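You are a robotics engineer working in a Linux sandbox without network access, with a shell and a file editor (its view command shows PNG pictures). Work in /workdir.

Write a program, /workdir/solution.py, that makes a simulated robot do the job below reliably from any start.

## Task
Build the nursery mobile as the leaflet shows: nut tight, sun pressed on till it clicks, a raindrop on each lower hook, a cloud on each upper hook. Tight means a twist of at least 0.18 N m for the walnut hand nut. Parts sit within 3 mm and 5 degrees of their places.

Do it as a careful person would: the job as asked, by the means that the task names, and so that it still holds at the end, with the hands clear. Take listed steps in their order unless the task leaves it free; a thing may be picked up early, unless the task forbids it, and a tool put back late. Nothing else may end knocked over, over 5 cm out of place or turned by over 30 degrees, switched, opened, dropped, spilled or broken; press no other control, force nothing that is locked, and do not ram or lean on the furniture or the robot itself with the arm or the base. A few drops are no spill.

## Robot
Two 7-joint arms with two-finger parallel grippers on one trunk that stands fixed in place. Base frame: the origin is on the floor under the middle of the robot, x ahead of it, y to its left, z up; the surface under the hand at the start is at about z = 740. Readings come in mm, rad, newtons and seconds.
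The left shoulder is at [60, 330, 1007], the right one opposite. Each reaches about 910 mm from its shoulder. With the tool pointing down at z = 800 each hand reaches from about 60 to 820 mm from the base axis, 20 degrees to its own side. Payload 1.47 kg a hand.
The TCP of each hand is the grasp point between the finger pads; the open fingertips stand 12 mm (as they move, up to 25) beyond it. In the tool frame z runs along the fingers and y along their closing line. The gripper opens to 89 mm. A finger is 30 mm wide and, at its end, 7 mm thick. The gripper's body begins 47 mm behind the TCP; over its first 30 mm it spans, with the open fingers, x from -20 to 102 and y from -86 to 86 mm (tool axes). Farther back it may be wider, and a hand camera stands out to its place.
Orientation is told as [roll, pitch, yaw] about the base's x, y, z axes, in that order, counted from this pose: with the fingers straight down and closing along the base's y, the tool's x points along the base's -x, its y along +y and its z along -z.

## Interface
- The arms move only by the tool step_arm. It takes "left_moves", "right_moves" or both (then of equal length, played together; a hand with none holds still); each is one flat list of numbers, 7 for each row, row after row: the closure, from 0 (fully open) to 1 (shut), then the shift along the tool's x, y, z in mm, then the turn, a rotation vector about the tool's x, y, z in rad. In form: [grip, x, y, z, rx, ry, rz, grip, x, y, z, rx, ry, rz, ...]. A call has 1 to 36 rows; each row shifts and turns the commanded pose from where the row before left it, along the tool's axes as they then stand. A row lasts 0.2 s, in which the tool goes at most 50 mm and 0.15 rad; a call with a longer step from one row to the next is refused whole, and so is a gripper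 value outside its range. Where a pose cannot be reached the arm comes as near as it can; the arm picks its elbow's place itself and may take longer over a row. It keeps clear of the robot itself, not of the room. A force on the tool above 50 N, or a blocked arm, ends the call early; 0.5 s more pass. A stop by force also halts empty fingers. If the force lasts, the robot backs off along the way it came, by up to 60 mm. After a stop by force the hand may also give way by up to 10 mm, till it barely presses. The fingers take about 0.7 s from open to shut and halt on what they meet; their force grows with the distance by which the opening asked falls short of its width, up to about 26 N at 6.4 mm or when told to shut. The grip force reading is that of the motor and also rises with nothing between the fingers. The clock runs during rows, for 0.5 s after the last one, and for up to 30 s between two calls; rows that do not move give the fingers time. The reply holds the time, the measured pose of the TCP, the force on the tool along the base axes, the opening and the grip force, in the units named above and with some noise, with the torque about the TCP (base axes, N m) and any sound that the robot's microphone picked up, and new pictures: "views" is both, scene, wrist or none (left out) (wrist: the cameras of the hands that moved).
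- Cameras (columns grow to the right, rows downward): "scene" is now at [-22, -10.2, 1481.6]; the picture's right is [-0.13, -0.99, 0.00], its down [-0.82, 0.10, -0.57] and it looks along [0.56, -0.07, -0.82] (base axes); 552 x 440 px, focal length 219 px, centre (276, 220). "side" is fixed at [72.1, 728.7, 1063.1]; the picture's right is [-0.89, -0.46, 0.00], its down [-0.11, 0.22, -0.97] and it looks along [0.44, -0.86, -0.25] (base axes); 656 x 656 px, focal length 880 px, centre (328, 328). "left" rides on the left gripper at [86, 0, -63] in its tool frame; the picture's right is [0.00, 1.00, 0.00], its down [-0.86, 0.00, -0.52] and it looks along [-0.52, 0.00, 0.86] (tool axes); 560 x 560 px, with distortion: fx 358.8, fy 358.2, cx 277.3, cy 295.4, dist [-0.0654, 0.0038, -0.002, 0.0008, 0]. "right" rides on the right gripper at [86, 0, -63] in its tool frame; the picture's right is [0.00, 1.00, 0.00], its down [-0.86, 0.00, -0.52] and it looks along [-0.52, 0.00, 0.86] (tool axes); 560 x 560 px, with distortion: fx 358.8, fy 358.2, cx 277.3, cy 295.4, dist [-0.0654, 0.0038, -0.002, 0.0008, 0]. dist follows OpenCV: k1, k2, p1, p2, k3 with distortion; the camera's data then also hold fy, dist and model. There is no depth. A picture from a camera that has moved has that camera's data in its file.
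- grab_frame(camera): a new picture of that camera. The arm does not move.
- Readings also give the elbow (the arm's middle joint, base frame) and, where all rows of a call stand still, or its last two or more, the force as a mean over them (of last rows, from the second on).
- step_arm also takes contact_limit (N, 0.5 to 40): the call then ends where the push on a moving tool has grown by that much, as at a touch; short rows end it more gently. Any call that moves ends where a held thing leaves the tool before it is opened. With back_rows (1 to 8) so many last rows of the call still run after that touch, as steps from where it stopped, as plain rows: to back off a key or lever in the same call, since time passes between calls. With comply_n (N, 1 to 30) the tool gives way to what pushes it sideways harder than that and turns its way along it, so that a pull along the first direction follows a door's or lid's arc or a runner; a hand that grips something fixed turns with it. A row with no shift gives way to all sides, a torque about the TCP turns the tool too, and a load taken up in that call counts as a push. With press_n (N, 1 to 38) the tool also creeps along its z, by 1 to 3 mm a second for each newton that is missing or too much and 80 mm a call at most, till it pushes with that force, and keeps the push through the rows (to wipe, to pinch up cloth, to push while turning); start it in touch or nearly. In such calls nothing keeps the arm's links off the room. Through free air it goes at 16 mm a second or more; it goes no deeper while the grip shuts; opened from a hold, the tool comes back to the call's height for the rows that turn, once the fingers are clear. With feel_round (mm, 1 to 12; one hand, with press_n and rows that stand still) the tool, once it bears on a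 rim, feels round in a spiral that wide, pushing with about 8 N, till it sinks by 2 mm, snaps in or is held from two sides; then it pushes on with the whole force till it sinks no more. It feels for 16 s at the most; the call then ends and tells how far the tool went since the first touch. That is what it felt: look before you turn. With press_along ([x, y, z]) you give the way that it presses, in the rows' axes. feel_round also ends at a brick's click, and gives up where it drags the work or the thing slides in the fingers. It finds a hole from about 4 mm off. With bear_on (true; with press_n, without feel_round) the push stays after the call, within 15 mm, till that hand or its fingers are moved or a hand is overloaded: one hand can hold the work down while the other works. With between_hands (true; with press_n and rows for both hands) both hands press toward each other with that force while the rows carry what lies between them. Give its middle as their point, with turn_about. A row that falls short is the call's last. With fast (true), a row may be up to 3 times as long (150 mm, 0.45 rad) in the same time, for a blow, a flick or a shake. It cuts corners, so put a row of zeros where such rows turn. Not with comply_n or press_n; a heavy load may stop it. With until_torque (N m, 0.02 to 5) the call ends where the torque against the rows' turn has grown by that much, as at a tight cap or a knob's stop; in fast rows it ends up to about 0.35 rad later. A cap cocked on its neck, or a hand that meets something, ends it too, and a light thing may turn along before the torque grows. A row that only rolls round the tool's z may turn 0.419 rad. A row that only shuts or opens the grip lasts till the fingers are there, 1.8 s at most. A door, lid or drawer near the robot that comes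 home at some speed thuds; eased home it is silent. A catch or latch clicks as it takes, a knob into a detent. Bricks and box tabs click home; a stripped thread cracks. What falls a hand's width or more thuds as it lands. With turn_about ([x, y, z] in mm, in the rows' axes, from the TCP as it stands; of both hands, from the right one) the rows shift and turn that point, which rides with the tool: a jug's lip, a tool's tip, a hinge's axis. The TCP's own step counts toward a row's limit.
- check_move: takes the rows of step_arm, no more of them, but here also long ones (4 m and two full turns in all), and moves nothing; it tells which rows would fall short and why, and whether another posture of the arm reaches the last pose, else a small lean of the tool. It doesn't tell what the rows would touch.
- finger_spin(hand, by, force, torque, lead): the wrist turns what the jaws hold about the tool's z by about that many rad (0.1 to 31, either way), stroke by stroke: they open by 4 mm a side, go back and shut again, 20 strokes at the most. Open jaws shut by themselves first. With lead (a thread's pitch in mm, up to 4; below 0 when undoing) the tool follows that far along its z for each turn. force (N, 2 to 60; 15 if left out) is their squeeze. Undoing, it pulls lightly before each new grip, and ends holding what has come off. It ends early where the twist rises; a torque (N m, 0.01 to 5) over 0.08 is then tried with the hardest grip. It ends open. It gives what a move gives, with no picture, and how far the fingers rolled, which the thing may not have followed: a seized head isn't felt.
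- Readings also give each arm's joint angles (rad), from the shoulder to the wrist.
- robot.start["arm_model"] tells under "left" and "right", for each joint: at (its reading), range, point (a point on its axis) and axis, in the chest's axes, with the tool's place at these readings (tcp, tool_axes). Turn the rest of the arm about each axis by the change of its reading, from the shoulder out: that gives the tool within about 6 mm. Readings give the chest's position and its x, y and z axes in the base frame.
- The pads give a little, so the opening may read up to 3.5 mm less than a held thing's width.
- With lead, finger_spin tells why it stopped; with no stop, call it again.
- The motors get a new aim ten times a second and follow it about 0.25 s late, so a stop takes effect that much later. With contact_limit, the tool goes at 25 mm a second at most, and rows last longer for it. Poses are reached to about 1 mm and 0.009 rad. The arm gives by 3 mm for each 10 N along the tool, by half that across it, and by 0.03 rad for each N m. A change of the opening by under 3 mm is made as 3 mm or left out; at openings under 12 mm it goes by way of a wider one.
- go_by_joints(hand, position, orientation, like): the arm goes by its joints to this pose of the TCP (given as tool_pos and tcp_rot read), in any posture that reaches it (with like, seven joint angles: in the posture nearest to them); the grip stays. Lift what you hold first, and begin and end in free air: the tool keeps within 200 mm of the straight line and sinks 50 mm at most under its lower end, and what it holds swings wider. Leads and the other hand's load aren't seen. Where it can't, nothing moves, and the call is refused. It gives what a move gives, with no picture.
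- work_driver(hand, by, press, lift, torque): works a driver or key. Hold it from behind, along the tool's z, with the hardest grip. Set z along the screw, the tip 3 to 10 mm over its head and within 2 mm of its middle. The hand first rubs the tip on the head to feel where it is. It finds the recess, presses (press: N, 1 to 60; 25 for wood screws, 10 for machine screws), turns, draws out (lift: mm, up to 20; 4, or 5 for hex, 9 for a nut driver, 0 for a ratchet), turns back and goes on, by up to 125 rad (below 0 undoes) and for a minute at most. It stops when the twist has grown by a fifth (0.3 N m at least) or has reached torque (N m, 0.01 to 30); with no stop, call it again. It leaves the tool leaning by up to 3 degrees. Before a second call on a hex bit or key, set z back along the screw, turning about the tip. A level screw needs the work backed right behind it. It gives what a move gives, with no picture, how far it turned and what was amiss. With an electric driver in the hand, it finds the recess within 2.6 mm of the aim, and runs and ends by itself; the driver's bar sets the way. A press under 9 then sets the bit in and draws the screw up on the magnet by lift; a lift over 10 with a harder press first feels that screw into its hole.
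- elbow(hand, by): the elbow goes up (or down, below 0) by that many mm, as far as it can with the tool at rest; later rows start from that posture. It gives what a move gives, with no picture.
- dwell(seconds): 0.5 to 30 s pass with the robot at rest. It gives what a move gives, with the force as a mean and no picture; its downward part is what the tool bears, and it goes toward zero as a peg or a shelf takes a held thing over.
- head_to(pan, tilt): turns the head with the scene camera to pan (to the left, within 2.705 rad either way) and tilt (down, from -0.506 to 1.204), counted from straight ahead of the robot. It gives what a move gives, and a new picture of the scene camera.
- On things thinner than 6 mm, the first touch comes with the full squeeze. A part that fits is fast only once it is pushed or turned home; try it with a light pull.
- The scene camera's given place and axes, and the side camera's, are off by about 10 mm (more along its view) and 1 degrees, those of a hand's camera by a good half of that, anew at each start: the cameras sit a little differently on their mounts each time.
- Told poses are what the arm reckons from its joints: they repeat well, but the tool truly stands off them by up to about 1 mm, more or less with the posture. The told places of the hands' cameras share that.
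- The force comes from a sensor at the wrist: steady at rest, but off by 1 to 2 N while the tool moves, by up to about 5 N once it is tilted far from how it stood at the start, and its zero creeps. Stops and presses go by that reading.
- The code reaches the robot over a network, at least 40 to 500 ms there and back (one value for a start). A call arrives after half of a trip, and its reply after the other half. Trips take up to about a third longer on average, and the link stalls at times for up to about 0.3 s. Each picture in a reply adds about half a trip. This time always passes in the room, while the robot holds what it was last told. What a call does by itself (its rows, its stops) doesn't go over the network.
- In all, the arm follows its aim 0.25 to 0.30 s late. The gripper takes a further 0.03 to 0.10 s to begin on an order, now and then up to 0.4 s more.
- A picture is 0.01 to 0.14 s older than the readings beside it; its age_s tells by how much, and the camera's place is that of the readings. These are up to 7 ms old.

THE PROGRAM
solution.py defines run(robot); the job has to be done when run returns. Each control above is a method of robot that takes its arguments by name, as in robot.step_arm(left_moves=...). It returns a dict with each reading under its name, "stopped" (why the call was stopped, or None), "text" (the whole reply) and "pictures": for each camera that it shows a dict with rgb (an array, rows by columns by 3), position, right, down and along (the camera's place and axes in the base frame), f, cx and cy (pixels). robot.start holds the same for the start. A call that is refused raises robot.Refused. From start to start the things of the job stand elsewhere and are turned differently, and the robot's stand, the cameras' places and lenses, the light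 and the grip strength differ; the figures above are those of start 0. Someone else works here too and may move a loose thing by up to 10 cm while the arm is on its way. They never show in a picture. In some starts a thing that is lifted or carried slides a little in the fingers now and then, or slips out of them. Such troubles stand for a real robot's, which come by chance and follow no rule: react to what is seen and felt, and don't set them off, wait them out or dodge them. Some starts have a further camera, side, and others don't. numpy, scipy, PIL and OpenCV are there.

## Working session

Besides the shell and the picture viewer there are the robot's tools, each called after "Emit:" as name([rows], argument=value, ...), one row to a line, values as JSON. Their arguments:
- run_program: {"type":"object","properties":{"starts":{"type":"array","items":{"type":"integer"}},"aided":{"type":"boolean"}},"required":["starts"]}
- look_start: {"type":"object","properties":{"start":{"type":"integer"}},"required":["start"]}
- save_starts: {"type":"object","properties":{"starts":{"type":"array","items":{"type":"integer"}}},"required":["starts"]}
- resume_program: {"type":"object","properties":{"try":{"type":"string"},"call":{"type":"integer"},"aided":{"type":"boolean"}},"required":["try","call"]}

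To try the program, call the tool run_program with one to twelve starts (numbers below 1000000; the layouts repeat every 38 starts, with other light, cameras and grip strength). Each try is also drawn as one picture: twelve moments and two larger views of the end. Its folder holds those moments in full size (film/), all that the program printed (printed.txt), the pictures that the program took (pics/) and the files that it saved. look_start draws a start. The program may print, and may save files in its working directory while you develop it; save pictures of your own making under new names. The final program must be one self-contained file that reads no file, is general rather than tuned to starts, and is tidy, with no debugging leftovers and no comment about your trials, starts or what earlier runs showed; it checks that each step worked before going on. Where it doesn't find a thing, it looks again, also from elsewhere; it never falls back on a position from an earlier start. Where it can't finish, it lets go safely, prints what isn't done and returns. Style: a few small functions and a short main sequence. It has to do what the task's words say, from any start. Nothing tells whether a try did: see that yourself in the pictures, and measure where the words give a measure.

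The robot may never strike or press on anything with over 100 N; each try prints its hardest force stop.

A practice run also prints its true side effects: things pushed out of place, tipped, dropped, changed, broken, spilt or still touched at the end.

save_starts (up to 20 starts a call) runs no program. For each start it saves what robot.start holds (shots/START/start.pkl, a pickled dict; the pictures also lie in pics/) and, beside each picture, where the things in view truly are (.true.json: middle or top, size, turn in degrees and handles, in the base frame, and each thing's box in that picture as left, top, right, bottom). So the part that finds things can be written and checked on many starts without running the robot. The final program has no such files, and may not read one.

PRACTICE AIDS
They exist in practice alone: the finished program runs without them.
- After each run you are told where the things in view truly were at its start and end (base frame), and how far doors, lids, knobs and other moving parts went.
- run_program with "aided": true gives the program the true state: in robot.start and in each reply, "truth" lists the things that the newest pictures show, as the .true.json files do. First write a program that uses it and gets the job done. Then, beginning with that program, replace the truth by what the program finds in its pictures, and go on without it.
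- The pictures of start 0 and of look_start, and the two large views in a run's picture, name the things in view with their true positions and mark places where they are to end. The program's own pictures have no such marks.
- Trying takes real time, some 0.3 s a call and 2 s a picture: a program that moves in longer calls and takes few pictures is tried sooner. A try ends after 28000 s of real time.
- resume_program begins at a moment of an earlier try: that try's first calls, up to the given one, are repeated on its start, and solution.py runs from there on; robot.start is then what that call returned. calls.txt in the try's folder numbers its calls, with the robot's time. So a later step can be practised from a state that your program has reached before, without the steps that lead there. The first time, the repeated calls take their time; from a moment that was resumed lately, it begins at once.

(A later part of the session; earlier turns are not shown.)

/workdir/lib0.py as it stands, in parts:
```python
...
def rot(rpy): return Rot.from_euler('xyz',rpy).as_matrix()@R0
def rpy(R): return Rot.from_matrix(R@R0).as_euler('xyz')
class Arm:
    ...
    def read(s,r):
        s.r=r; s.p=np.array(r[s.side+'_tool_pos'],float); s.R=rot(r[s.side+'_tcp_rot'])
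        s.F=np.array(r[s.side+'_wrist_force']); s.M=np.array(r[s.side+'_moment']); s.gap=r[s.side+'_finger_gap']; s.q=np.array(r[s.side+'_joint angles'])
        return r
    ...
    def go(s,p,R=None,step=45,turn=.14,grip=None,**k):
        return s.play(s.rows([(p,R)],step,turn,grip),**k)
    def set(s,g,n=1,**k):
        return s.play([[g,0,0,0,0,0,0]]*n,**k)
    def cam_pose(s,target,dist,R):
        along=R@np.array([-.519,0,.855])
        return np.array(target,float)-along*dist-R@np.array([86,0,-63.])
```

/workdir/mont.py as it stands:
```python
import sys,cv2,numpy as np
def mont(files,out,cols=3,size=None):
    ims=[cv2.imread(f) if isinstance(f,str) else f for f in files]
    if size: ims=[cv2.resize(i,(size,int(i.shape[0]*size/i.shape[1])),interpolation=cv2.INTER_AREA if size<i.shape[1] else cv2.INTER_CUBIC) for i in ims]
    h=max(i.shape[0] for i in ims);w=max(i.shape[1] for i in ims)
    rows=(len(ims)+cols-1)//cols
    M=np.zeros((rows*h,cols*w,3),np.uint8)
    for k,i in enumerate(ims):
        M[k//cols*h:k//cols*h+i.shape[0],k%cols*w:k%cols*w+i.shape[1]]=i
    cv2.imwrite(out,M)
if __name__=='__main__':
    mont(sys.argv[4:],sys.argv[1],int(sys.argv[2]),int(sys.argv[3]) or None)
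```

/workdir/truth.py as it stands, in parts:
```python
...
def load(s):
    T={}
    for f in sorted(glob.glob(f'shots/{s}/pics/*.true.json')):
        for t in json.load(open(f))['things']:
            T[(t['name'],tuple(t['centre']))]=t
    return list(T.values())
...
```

View /workdir/v/a.png

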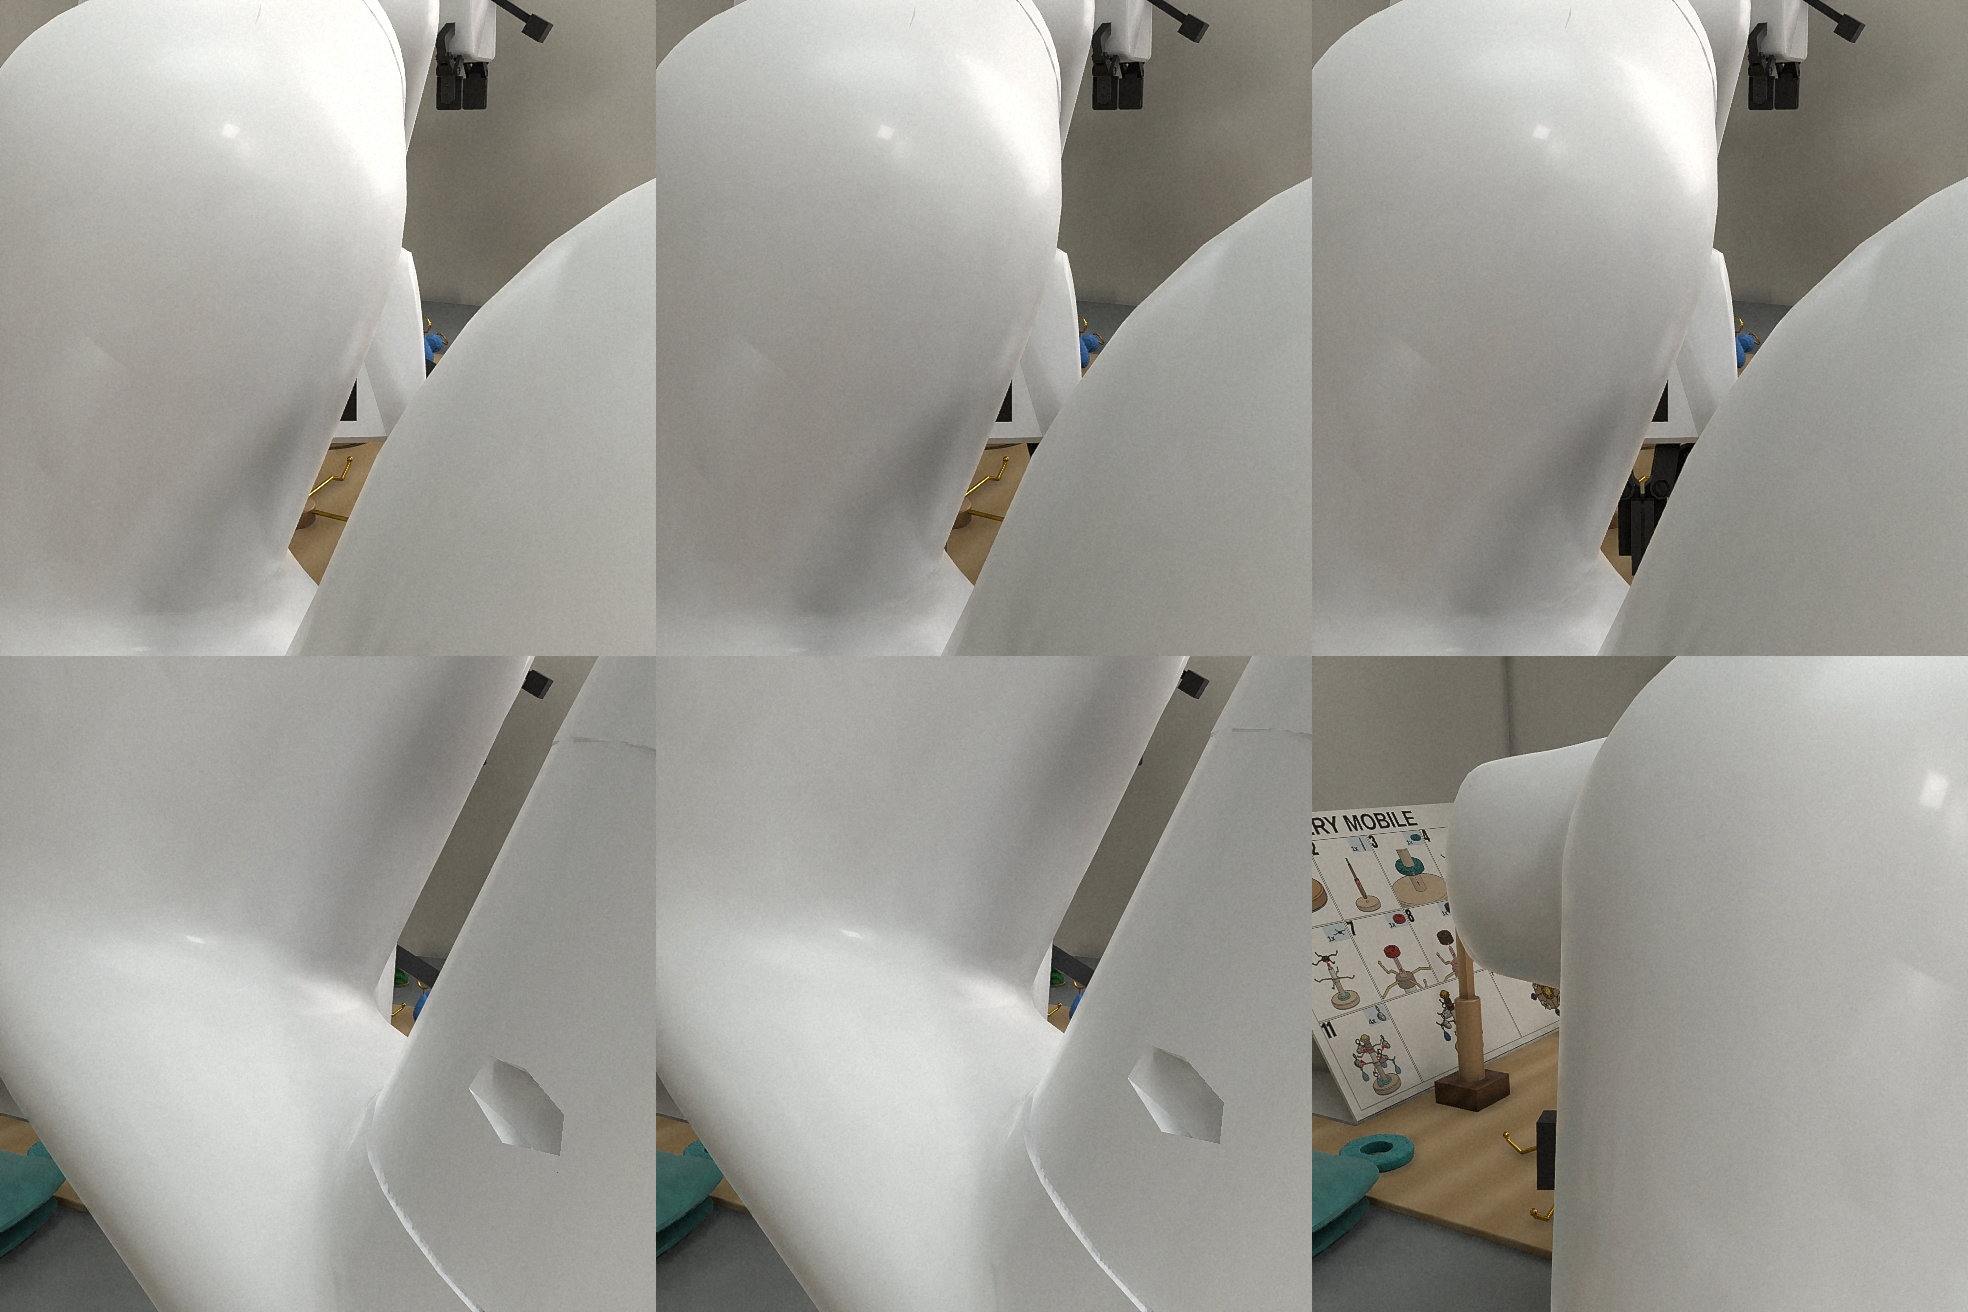

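View /workdir/v/b.png

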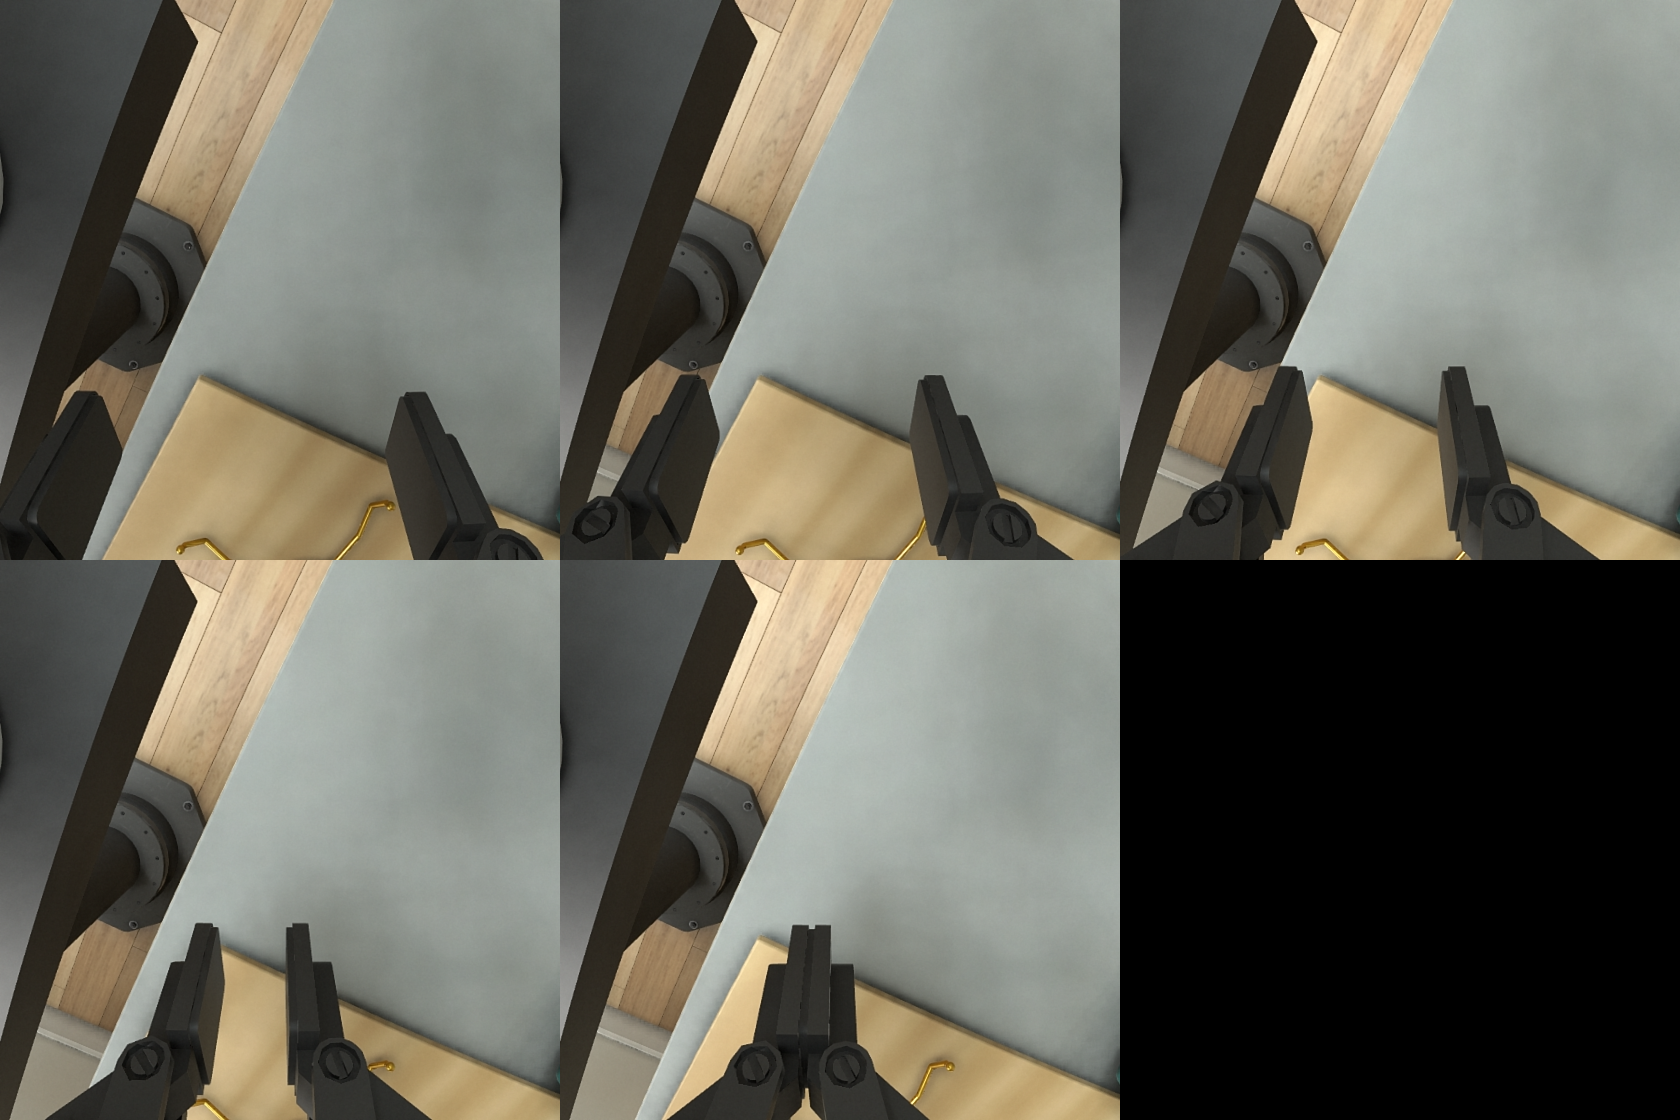

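```bash
cd /workdir; cat > kin0.py <<'E'
import numpy as np
from scipy.spatial.transform import Rotation as Rot
class Kin:
    def __init__(s,m,chest=(0,0,1007)):
        s.at=np.array(m['at']); s.lim=np.array(m['range']); s.pt=np.array(m['point'])+chest
        s.ax=np.array(m['axis']); s.ax/=np.linalg.norm(s.ax,axis=1)[:,None]
        s.tcp=np.array(m['tcp'])+chest; s.R=Rot.from_matrix(np.array(m['tool_axes']).T).as_matrix()
    def fk(s,q):
        R=np.eye(3);t=np.zeros(3);P=[];A=[]
        Rs=Rot.from_rotvec(s.ax*(q-s.at)[:,None]).as_matrix()
        for i in range(7):
            P.append(R@s.pt[i]+t);A.append(R@s.ax[i])
            t=t+R@(s.pt[i]-Rs[i]@s.pt[i]);R=R@Rs[i]
        return R@s.tcp+t,R@s.R,np.array(P),np.array(A)
E
python3 -c "
import pickle,numpy as np
from kin0 import *
from lib0 import rot
np.set_printoptions(precision=2,suppress=True,linewidth=150)
for st in (0,1,5):
  d=pickle.load(open(f'shots/{st}/start.pkl','rb'))
  for side in ('left','right'):
    k=Kin(d['arm_model'][side]); p,R,P,A=k.fk(np.zeros(7)); print(side,p,R.ravel()); print(np.hstack([P,A]))
    if st: break
d=pickle.load(open(f'shots/0/start.pkl','rb'))
k=Kin(d['arm_model']['left'])
for r in pickle.load(open('runs/004_start0/log.pkl','rb')):
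  if 'left_tool_pos' in r: print(k.fk(np.array(r['left_joint angles']))[0]-r['left_tool_pos'])
for st in range(40):
  d=pickle.load(open(f'shots/{st}/start.pkl','rb')); print(st,d['left_joint angles'],d['right_joint angles'],d['chest position'])
"
```

```text
left [ -41.02  329.91 1889.38] [-1.  0. -0. -0. -1.  0. -0.  0.  1.]
[[  60.    330.   1007.      0.      0.     -1.  ]
 [  60.    330.   1007.     -0.      1.      0.  ]
 [  59.96  329.98 1300.      0.     -0.     -1.  ]
 [ 112.47  330.01 1300.02   -0.      1.     -0.  ]
 [  34.92  330.   1642.57    0.     -0.     -1.  ]
 [  34.92  330.   1642.57   -0.      1.      0.  ]
 [ -41.05  329.92 1739.58    0.     -0.     -1.  ]]
right [ -41.01 -330.03 1889.29] [-1. -0.  0.  0. -1. -0.  0. -0.  1.]
[[  60.   -330.   1007.      0.      0.      1.  ]
 [  60.   -330.   1007.     -0.      1.      0.  ]
 [  59.98 -330.05 1299.97   -0.     -0.      1.  ]
 [ 112.47 -330.02 1299.97   -0.      1.      0.  ]
 [  34.96 -330.05 1642.54    0.     -0.      1.  ]
 [  34.96 -330.05 1642.54   -0.      1.      0.  ]
 [ -41.04 -330.05 1739.49    0.     -0.      1.  ]]
left [ -40.78  330.09 1889.35] [-1.  0.  0. -0. -1.  0.  0.  0.  1.]
[[  60.    330.   1007.      0.      0.     -1.  ]
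 [  60.    330.   1007.     -0.      1.      0.  ]
 [  60.02  330.   1300.     -0.     -0.     -1.  ]
 [ 112.51  329.95 1300.01    0.      1.     -0.  ]
 [  35.08  330.02 1642.56   -0.     -0.     -1.  ]
 [  35.08  330.02 1642.56    0.      1.     -0.  ]
 [ -40.85  330.03 1739.55   -0.     -0.     -1.  ]]
left [ -41.08  329.97 1889.29] [-1.  0.  0. -0. -1. -0.  0. -0.  1.]
[[  60.    330.   1007.      0.      0.     -1.  ]
 [  60.    330.   1007.     -0.      1.      0.  ]
 [  59.99  330.04 1299.98    0.     -0.     -1.  ]
 [ 112.49  330.07 1299.96   -0.      1.      0.  ]
 [  34.9   330.   1642.44    0.      0.     -1.  ]
 [  34.9   330.   1642.44    0.      1.      0.  ]
 [ -41.08  329.96 1739.49   -0.      0.     -1.  ]]
[ 0.16 -0.48 -0.12]
[0.38 0.   0.12]
[0.38 0.   0.12]
[0.38 0.   0.12]
[0.38 0.   0.12]
[-0.27 -0.57 -0.1 ]
[0.44 0.13 0.12]
0 [0.696, -0.22, -0.023, 2.012, -0.005, 1.349, -2.468] [-1.318, -0.574, 0.913, 2.042, 0.447, 1.484, 2.609] [-0.1, 0.1, 1007.0]
1 [0.878, -0.286, -0.208, 1.977, -0.059, 1.443, -2.456] [1.346, -0.663, -0.801, 2.215, -0.459, 1.436, -2.412] [-0.1, -0.1, 1007.0]
2 [0.691, -0.267, -0.25, 2.086, -0.068, 1.316, -2.674] [-1.028, 0.674, 1.457, 1.674, -0.677, 1.419, -2.623] [0.0, -0.0, 1007.0]
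3 [0.616, -0.466, -0.276, 2.133, -0.124, 1.461, -2.756] [1.019, -0.419, -0.356, 2.04, -0.143, 1.497, -2.44] [0.0, 0.0, 1006.9]
4 [1.063, -0.38, -0.384, 2.082, -0.141, 1.417, -2.416] [1.333, -0.688, -0.744, 2.119, -0.445, 1.567, -2.428] [0.1, 0.0, 1007.0]
5 [1.073, -0.464, -0.405, 2.098, -0.178, 1.475, -2.417] [1.487, -0.41, -0.874, 1.998, -0.314, 1.421, -2.438] [0.0, -0.1, 1007.0]
6 [0.702, -0.164, -0.216, 2.1, -0.038, 1.203, -2.641] [1.48, -0.419, -0.867, 1.997, -0.319, 1.431, -2.438] [0.1, -0.2, 1007.0]
7 [0.248, 0.073, 0.284, 1.649, -0.021, 1.421, -2.608] [-1.115, -0.654, 0.71, 2.178, 0.414, 1.497, 2.597] [0.1, 0.1, 1006.8]
8 [0.717, -0.15, -0.211, 1.932, -0.031, 1.358, -2.625] [1.765, -0.857, -1.173, 2.072, -0.773, 1.511, -2.318] [0.1, -0.1, 1007.0]
9 [0.586, -0.209, 0.08, 1.995, 0.017, 1.356, -2.48] [1.101, -0.609, -0.792, 2.189, -0.426, 1.421, -2.669] [0.1, -0.1, 1007.1]
10 [0.686, -0.265, -0.241, 2.014, -0.066, 1.384, -2.676] [1.066, -0.429, -0.593, 2.15, -0.239, 1.36, -2.574] [-0.2, -0.0, 1007.0]
11 [0.684, -0.278, -0.255, 2.155, -0.072, 1.255, -2.686] [1.129, -0.415, -0.698, 2.011, -0.265, 1.461, -2.641] [0.0, 0.0, 1006.9]
12 [1.269, -0.372, -0.86, 2.07, -0.286, 1.332, -2.628] [0.967, -0.194, -0.454, 2.007, -0.087, 1.309, -2.599] [-0.1, -0.1, 1007.0]
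13 [1.093, -0.438, -0.723, 1.977, -0.284, 1.503, -2.705] [0.84, -0.325, -0.192, 2.021, -0.061, 1.436, -2.477] [-0.0, 0.0, 1007.1]
14 [0.696, -0.201, -0.23, 2.108, -0.047, 1.229, -2.653] [1.262, -0.311, -0.857, 2.161, -0.251, 1.199, -2.62] [0.1, 0.0, 1007.2]
15 [1.059, -0.365, -0.375, 2.03, -0.133, 1.454, -2.419] [1.426, -0.529, -0.841, 2.112, -0.391, 1.414, -2.423] [0.2, 0.1, 1006.8]
16 [1.408, -0.89, -0.733, 2.136, -0.555, 1.721, -2.34] [0.653, -0.199, 0.026, 1.923, 0.005, 1.417, -2.464] [0.0, 0.0, 1007.3]
17 [0.661, -0.374, -0.278, 2.178, -0.103, 1.326, -2.714] [1.021, -0.361, -0.532, 2.028, -0.183, 1.429, -2.599] [-0.0, -0.1, 1007.1]
18 [0.679, -0.298, -0.251, 2.051, -0.075, 1.381, -2.69] [0.937, -0.162, -0.428, 2.075, -0.072, 1.216, -2.602] [0.1, 0.1, 1007.0]
19 [0.658, -0.384, -0.278, 2.168, -0.106, 1.346, -2.717] [1.07, -0.401, -0.394, 2.089, -0.154, 1.428, -2.416] [-0.2, -0.1, 1007.0]
20 [0.667, -0.318, -0.25, 2.026, -0.079, 1.424, -2.698] [1.047, -0.431, -0.382, 2.093, -0.157, 1.452, -2.424] [-0.0, 0.1, 1007.0]
21 [0.696, -0.234, -0.232, 1.981, -0.054, 1.388, -2.663] [1.456, -0.302, -0.906, 2.131, -0.251, 1.21, -2.478] [-0.0, 0.2, 1007.1]
22 [0.632, -0.438, -0.276, 2.15, -0.117, 1.415, -2.742] [1.089, -0.363, -0.616, 2.183, -0.216, 1.267, -2.573] [0.0, 0.1, 1006.8]
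23 [0.695, -0.246, -0.243, 2.068, -0.061, 1.314, -2.667] [1.086, -0.396, -0.616, 2.185, -0.236, 1.292, -2.573] [0.1, -0.1, 1007.1]
24 [0.939, -0.363, -0.738, 2.227, -0.26, 1.199, -2.812] [0.618, -0.108, -0.101, 1.99, -0.012, 1.258, -2.62] [-0.0, 0.1, 1006.9]
25 [1.988, -0.881, -1.412, 1.648, -0.869, 1.642, -2.562] [1.049, -0.393, -0.372, 2.047, -0.14, 1.463, -2.426] [0.1, 0.1, 1007.0]
26 [0.501, -0.002, 0.077, 1.955, 0.0, 1.19, -2.562] [1.18, -0.522, -0.946, 2.135, -0.426, 1.351, -2.74] [0.1, 0.0, 1007.1]
27 [0.714, -0.215, -0.253, 2.122, -0.058, 1.227, -2.655] [1.436, -0.438, -0.885, 2.164, -0.349, 1.283, -2.438] [-0.0, 0.1, 1006.9]
28 [0.693, -0.248, -0.237, 2.002, -0.059, 1.381, -2.669] [1.454, -0.358, -0.906, 2.157, -0.297, 1.225, -2.459] [-0.0, 0.2, 1007.0]
29 [-1.023, -0.265, 0.864, 2.14, 0.216, 1.185, 2.883] [0.663, -0.12, 0.065, 1.913, 0.009, 1.349, -2.416] [-0.0, 0.2, 1007.1]
30 [0.675, -0.326, -0.264, 2.121, -0.086, 1.339, -2.697] [1.456, -0.29, -0.869, 1.991, -0.227, 1.344, -2.482] [0.1, 0.0, 1007.0]
31 [0.635, -0.182, 0.052, 1.97, 0.01, 1.353, -2.456] [-1.059, -0.602, 0.632, 2.108, 0.342, 1.543, 2.616] [-0.2, 0.1, 1007.0]
32 [0.689, -0.262, -0.25, 2.128, -0.068, 1.269, -2.676] [-0.602, 0.394, 0.901, 1.614, -0.319, 1.288, -2.791] [0.1, 0.0, 1007.0]
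33 [0.878, -0.284, -0.209, 1.976, -0.059, 1.445, -2.456] [1.375, -0.604, -0.801, 2.142, -0.424, 1.459, -2.419] [0.1, 0.2, 1006.8]
34 [0.583, -0.199, 0.089, 1.958, 0.017, 1.381, -2.475] [1.658, -0.777, -1.136, 2.154, -0.698, 1.421, -2.354] [0.1, 0.1, 1007.1]
35 [0.853, -0.394, -0.229, 2.107, -0.087, 1.421, -2.489] [1.473, -0.449, -0.873, 2.051, -0.344, 1.4, -2.428] [0.1, 0.0, 1006.9]
36 [0.7, -0.199, -0.23, 2.084, -0.047, 1.253, -2.651] [1.37, -0.606, -0.831, 2.218, -0.443, 1.377, -2.412] [-0.1, 0.0, 1007.0]
37 [0.485, -0.028, 0.082, 1.894, 0.002, 1.278, -2.574] [1.246, -0.852, -0.675, 2.19, -0.496, 1.667, -2.433] [0.2, -0.1, 1007.0]
38 [0.094, 0.126, 0.424, 1.768, -0.054, 1.26, -2.609] [1.319, -0.717, -0.712, 2.08, -0.447, 1.637, -2.431] [-0.0, -0.1, 1006.9]
39 [1.023, -0.187, -0.496, 1.963, -0.089, 1.342, -2.588] [1.145, -0.649, -0.651, 2.185, -0.377, 1.503, -2.519] [-0.1, -0.0, 1007.1]
```

```bash
cd /workdir; cat >> kin0.py <<'E'
    def ik(s,p,R,q0,pref=None,iters=60):
        q=np.array(q0,float)
        for i in range(iters):
            p1,R1,P,A=s.fk(q)
            e=np.r_[(p-p1)/300,Rot.from_matrix(R@R1.T).as_rotvec()]
            J=np.vstack([np.cross(A,p1-P).T/300,A.T])
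            Ji=J.T@np.linalg.inv(J@J.T+1e-4*np.eye(6))
            dq=Ji@e
            if pref is not None and i<iters-10:
                g=np.zeros(7); g[2]=pref-q[2]
                dq+=(np.eye(7)-Ji@J)@g*.5
            q=np.clip(q+dq/max(1,np.abs(dq).max()/.4),s.lim[:,0]+.02,s.lim[:,1]-.02)
        return q,np.linalg.norm(e)
    def best(s,p,R,qnow,pref=-.3):
        out=[]
        for q7 in (-2.5,-.8,.8,2.5):
            q,e=s.ik(np.array(p,float),R,[.7,-.2,-.2,2,0,1.4,q7],pref)
            out.append((e>1e-3,abs(q[6])>2.9,np.abs(q-qnow).sum(),q))
        return min(out,key=lambda o:o[:3])[3]
E
cat >> lib0.py <<'E'
from kin0 import Kin
def jgo(s,p,R,pref=-.3):
    k=Kin(s.robot.start['arm_model'][s.side]) if not hasattr(s,'k') else s.k
    q=k.best(p,R,s.q,pref)
    try:
        r=s.read(s.robot.go_by_joints(hand=s.side,position=[float(v) for v in p],orientation=[float(v) for v in rpy(R)],like=[float(v) for v in q]))
    except s.robot.Refused as e:
        print('REFUSED',p,e); return
    print('jgo',np.round(p),np.round(s.p-p,1),np.round(q,2),np.round(s.q-q,2),r['time'],r['stopped'])
    return r
Arm.jgo=jgo
E
cat > solution.py <<'E'
import os,sys,pickle
def run(robot):
    sys.path.insert(0,'/workdir')
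    from lib0 import Arm,rot,np
    L,R=Arm(robot,'left'),Arm(robot,'right')
    c=robot.start['pictures']['side']
    log=[]
    def snap(A,cam=None):
        r=robot.grab_frame(camera=cam or A.side); p=r['pictures'][cam or A.side]
        log.append(dict(side=A.side,cam=cam or A.side,pic=p,p=A.p.copy(),R=A.R.copy(),gap=A.gap,q=A.q.copy()))
    R.jgo([450,-400,1080],rot([0,0,0]))
    for yaw in (.47,.47+1.57):
        r=L.jgo([400,150,930],rot([0,0,yaw]))
        print(r['text'])
        for g in (0,.7):
            L.set(g); snap(L,'side')
        L.set(0)
    L.jgo([400,350,1080],rot([0,0,0]))
    for yaw in (0,-1.57,-3.14,-4.71):
        Rv=rot([0,0,yaw])
        R.jgo([420,-200,1050],Rv)
        for t,d in (([440,-150,750],330),([400,-200,750],210)):
            R.go(R.cam_pose(t,d,Rv),Rv); R.set(0,2); snap(R)
        R.go([420,-200,1050],Rv)
    R.jgo([450,-400,1080],rot([0,0,0]))
    for yaw in (0,1.57,3.14):
        Rv=rot([0,0,yaw])
        L.jgo([400,100,1080],Rv)
        for t,d in (([440,100,750],380),([385,150,750],230)):
            L.go(L.cam_pose(t,d,Rv),Rv); L.set(0,2); snap(L)
        L.go([400,100,1080],Rv)
    pickle.dump(log,open('log.pkl','wb'))
E
```

```text
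(no output)
```

Emit:
run_program(starts=[0])

```text
start 0: the program ran to its end; ended at 98 s after 71 calls; force stops 0; side effects: none; picture: runs/005_start0/film.png
truly, at the start (base frame, mm): mobile post middle [578.0, 99.0, 852.0], turned -91.0 degrees; teal felt ring middle [566.0, 240.0, 752.0], turned -91.0 degrees; large hook cross middle [385.0, 184.0, 756.0], turned -91.0 degrees; white spacer sleeve middle [340.0, 24.0, 769.0], turned 79.0 degrees; small hook cross middle [530.0, -210.0, 756.0], turned -91.0 degrees; red spacer ring middle [282.0, 45.0, 752.0], turned -136.0 degrees; blue felt raindrop middle [348.0, -89.0, 779.0], turned 128.0 degrees; white felt cloud middle [356.0, -166.0, 774.0], turned -91.0 degrees; blue felt raindrop middle [468.0, -357.0, 750.0], turned 177.0 degrees; white felt cloud middle [380.0, -257.0, 774.0], turned -91.0 degrees; blue felt raindrop middle [445.0, -245.0, 779.0], turned -19.0 degrees; white felt cloud middle [329.0, -21.0, 774.0], turned -9.0 degrees; blue felt raindrop middle [341.0, -345.0, 772.0], turned 81.0 degrees; white felt cloud middle [478.0, -104.0, 774.0], turned 171.0 degrees; walnut hand nut middle [405.0, -108.0, 754.0], turned 173.0 degrees; yellow felt sun middle [587.0, -121.0, 762.0], turned -91.0 degrees
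truly, at the end (base frame, mm): mobile post middle [578.0, 99.0, 852.0], turned -91.0 degrees; teal felt ring middle [566.0, 240.0, 752.0], turned -91.0 degrees; large hook cross middle [385.0, 184.0, 756.0], turned -91.0 degrees; white spacer sleeve middle [340.0, 24.0, 769.0], turned 79.0 degrees; small hook cross middle [530.0, -210.0, 756.0], turned -91.0 degrees; red spacer ring middle [282.0, 45.0, 752.0], turned -136.0 degrees; blue felt raindrop middle [348.0, -89.0, 779.0], turned 128.0 degrees; white felt cloud middle [356.0, -166.0, 774.0], turned -91.0 degrees; blue felt raindrop middle [468.0, -357.0, 750.0], turned 177.0 degrees; white felt cloud middle [380.0, -257.0, 774.0], turned -91.0 degrees; blue felt raindrop middle [445.0, -245.0, 779.0], turned -19.0 degrees; white felt cloud middle [329.0, -21.0, 774.0], turned -9.0 degrees; blue felt raindrop middle [341.0, -345.0, 772.0], turned 81.0 degrees; white felt cloud middle [478.0, -104.0, 774.0], turned 171.0 degrees; walnut hand nut middle [405.0, -108.0, 754.0], turned 173.0 degrees; yellow felt sun middle [587.0, -121.0, 762.0], turned -91.0 degrees
7, 1080.0]
right_tcp_rot: [0.0, 0.0, 0.002]
right_wrist_force: [-0.2, -0.2, -0.1]
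right_moment: [0.02, -0.02, 0.01]
right_finger_gap: 88.9
right_grasp_force: 0.0
right_joint angles: [0.171, -0.293, -0.295, 2.004, -0.086, 1.419, 3.04]
right_elbow: [27.1, -350.8, 1302.1]
chest position: [-0.2, 0.1, 1007.0]
chest axes: [[1.0, 0.0001, 0.0001], [-0.0001, 1.0, 0.0], [-0.0001, 0.0, 1.0]]
head pan, tilt: [-0.127, 0.97]
jgo [400 150 930] [ 0.4  0.3 -0.2] [ 0.8  -0.25 -0.3   2.4  -0.09  0.98 -0.54] [-0.05  0.    0.04  0.    0.02 -0.   -0.02] 10.4 None
time: 10.4
left_tool_pos: [400.4, 150.3, 929.8]
left_tcp_rot: [0.002, 0.001, 2.039]
left_wrist_force: [0.1, -0.2, -0.4]
left_moment: [0.03, 0.02, -0.01]
left_finger_gap: 88.9
left_grasp_force: 0.1
left_joint angles: [0.754, -0.248, -0.257, 2.403, -0.073, 0.977, -0.559]
left_elbow: [53.1, 355.0, 1303.0]
right_tool_pos: [450.0, -399.8, 1080.0]
right_tcp_rot: [0.0, 0.0, 0.002]
right_wrist_force: [0.0, -0.2, 0.1]
right_moment: [0.02, 0.01, 0.01]
right_finger_gap: 88.9
right_grasp_force: 0.1
right_joint angles: [0.171, -0.293, -0.295, 2.004, -0.086, 1.419, 3.04]
right_elbow: [26.0, -351.2, 1302.0]
chest position: [-0.1, 0.1, 1007.0]
chest axes: [[1.0, 0.0, 0.0], [0.0, 1.0, 0.0], [0.0, 0.0, 1.0]]
head pan, tilt: [-0.127, 0.97]
jgo [ 400  350 1080] [-0.3  0.4  0.3] [ 0.38 -0.5  -0.33  2.16 -0.16  1.46 -3.03] [ 0.01 -0.   -0.01 -0.   -0.    0.   -0.  ] 18.2 None
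jgo [ 420 -200 1050] [ 0.3 -0.1 -0.2] [ 0.7  -0.34 -0.3   2.13 -0.1   1.34 -2.7 ] [ 0.01 -0.   -0.01  0.   -0.01 -0.    0.  ] 25.5 None
jgo [ 420 -200 1050] [ 0.  -0.3  0.2] [ 0.7  -0.34 -0.3   2.13 -0.1   1.34 -1.13] [-0.02  0.    0.02 -0.    0.01  0.   -0.  ] 34.8 None
jgo [ 420 -200 1050] [-0.3  0.1 -0.1] [ 0.7  -0.34 -0.3   2.13 -0.1   1.34  0.44] [-0.05  0.    0.04  0.    0.02 -0.   -0.01] 46.1 None
jgo [ 420 -200 1050] [-0.1 -0.2  0.4] [ 0.7  -0.34 -0.3   2.13 -0.1   1.34  2.01] [-0.08  0.01  0.07  0.    0.03 -0.   -0.02] 57.6 None
jgo [ 450 -400 1080] [-0.5 -0.6  0.2] [ 0.16 -0.29 -0.29  2.   -0.08  1.42  3.03] [ 0.04 -0.01 -0.04  0.   -0.01  0.    0.02] 66.2 None
jgo [ 400  100 1080] [ 0.3  1.  -0.3] [ 0.94 -0.24 -0.3   1.96 -0.07  1.42 -2.48] [-0.04  0.    0.03  0.    0.01 -0.   -0.01] 68.5 None
jgo [ 400  100 1080] [ 0.6 -0.5  0.6] [ 0.94 -0.24 -0.3   1.96 -0.07  1.42 -0.91] [-0.05  0.01  0.04 -0.    0.01  0.   -0.01] 78.7 None
jgo [ 400  100 1080] [0.1 0.5 0.5] [ 0.94 -0.24 -0.3   1.96 -0.07  1.42  0.66] [-0.08  0.    0.07  0.    0.02 -0.   -0.02] 90.1 None
```

```bash
cd /workdir; python3 -c "
import cv2,pickle
from mont import mont
log=pickle.load(open('runs/005_start0/log.pkl','rb'))
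im=[l['pic']['rgb'][...,::-1] for l in log]
mont([cv2.resize(i[0:520,100:560],None,fx=1.5,fy=1.5,interpolation=cv2.INTER_CUBIC) for i in im[:4]],'v/a.png',2)
mont(im[4:13],'v/b.png',3)"
```

```text
(no output)
```

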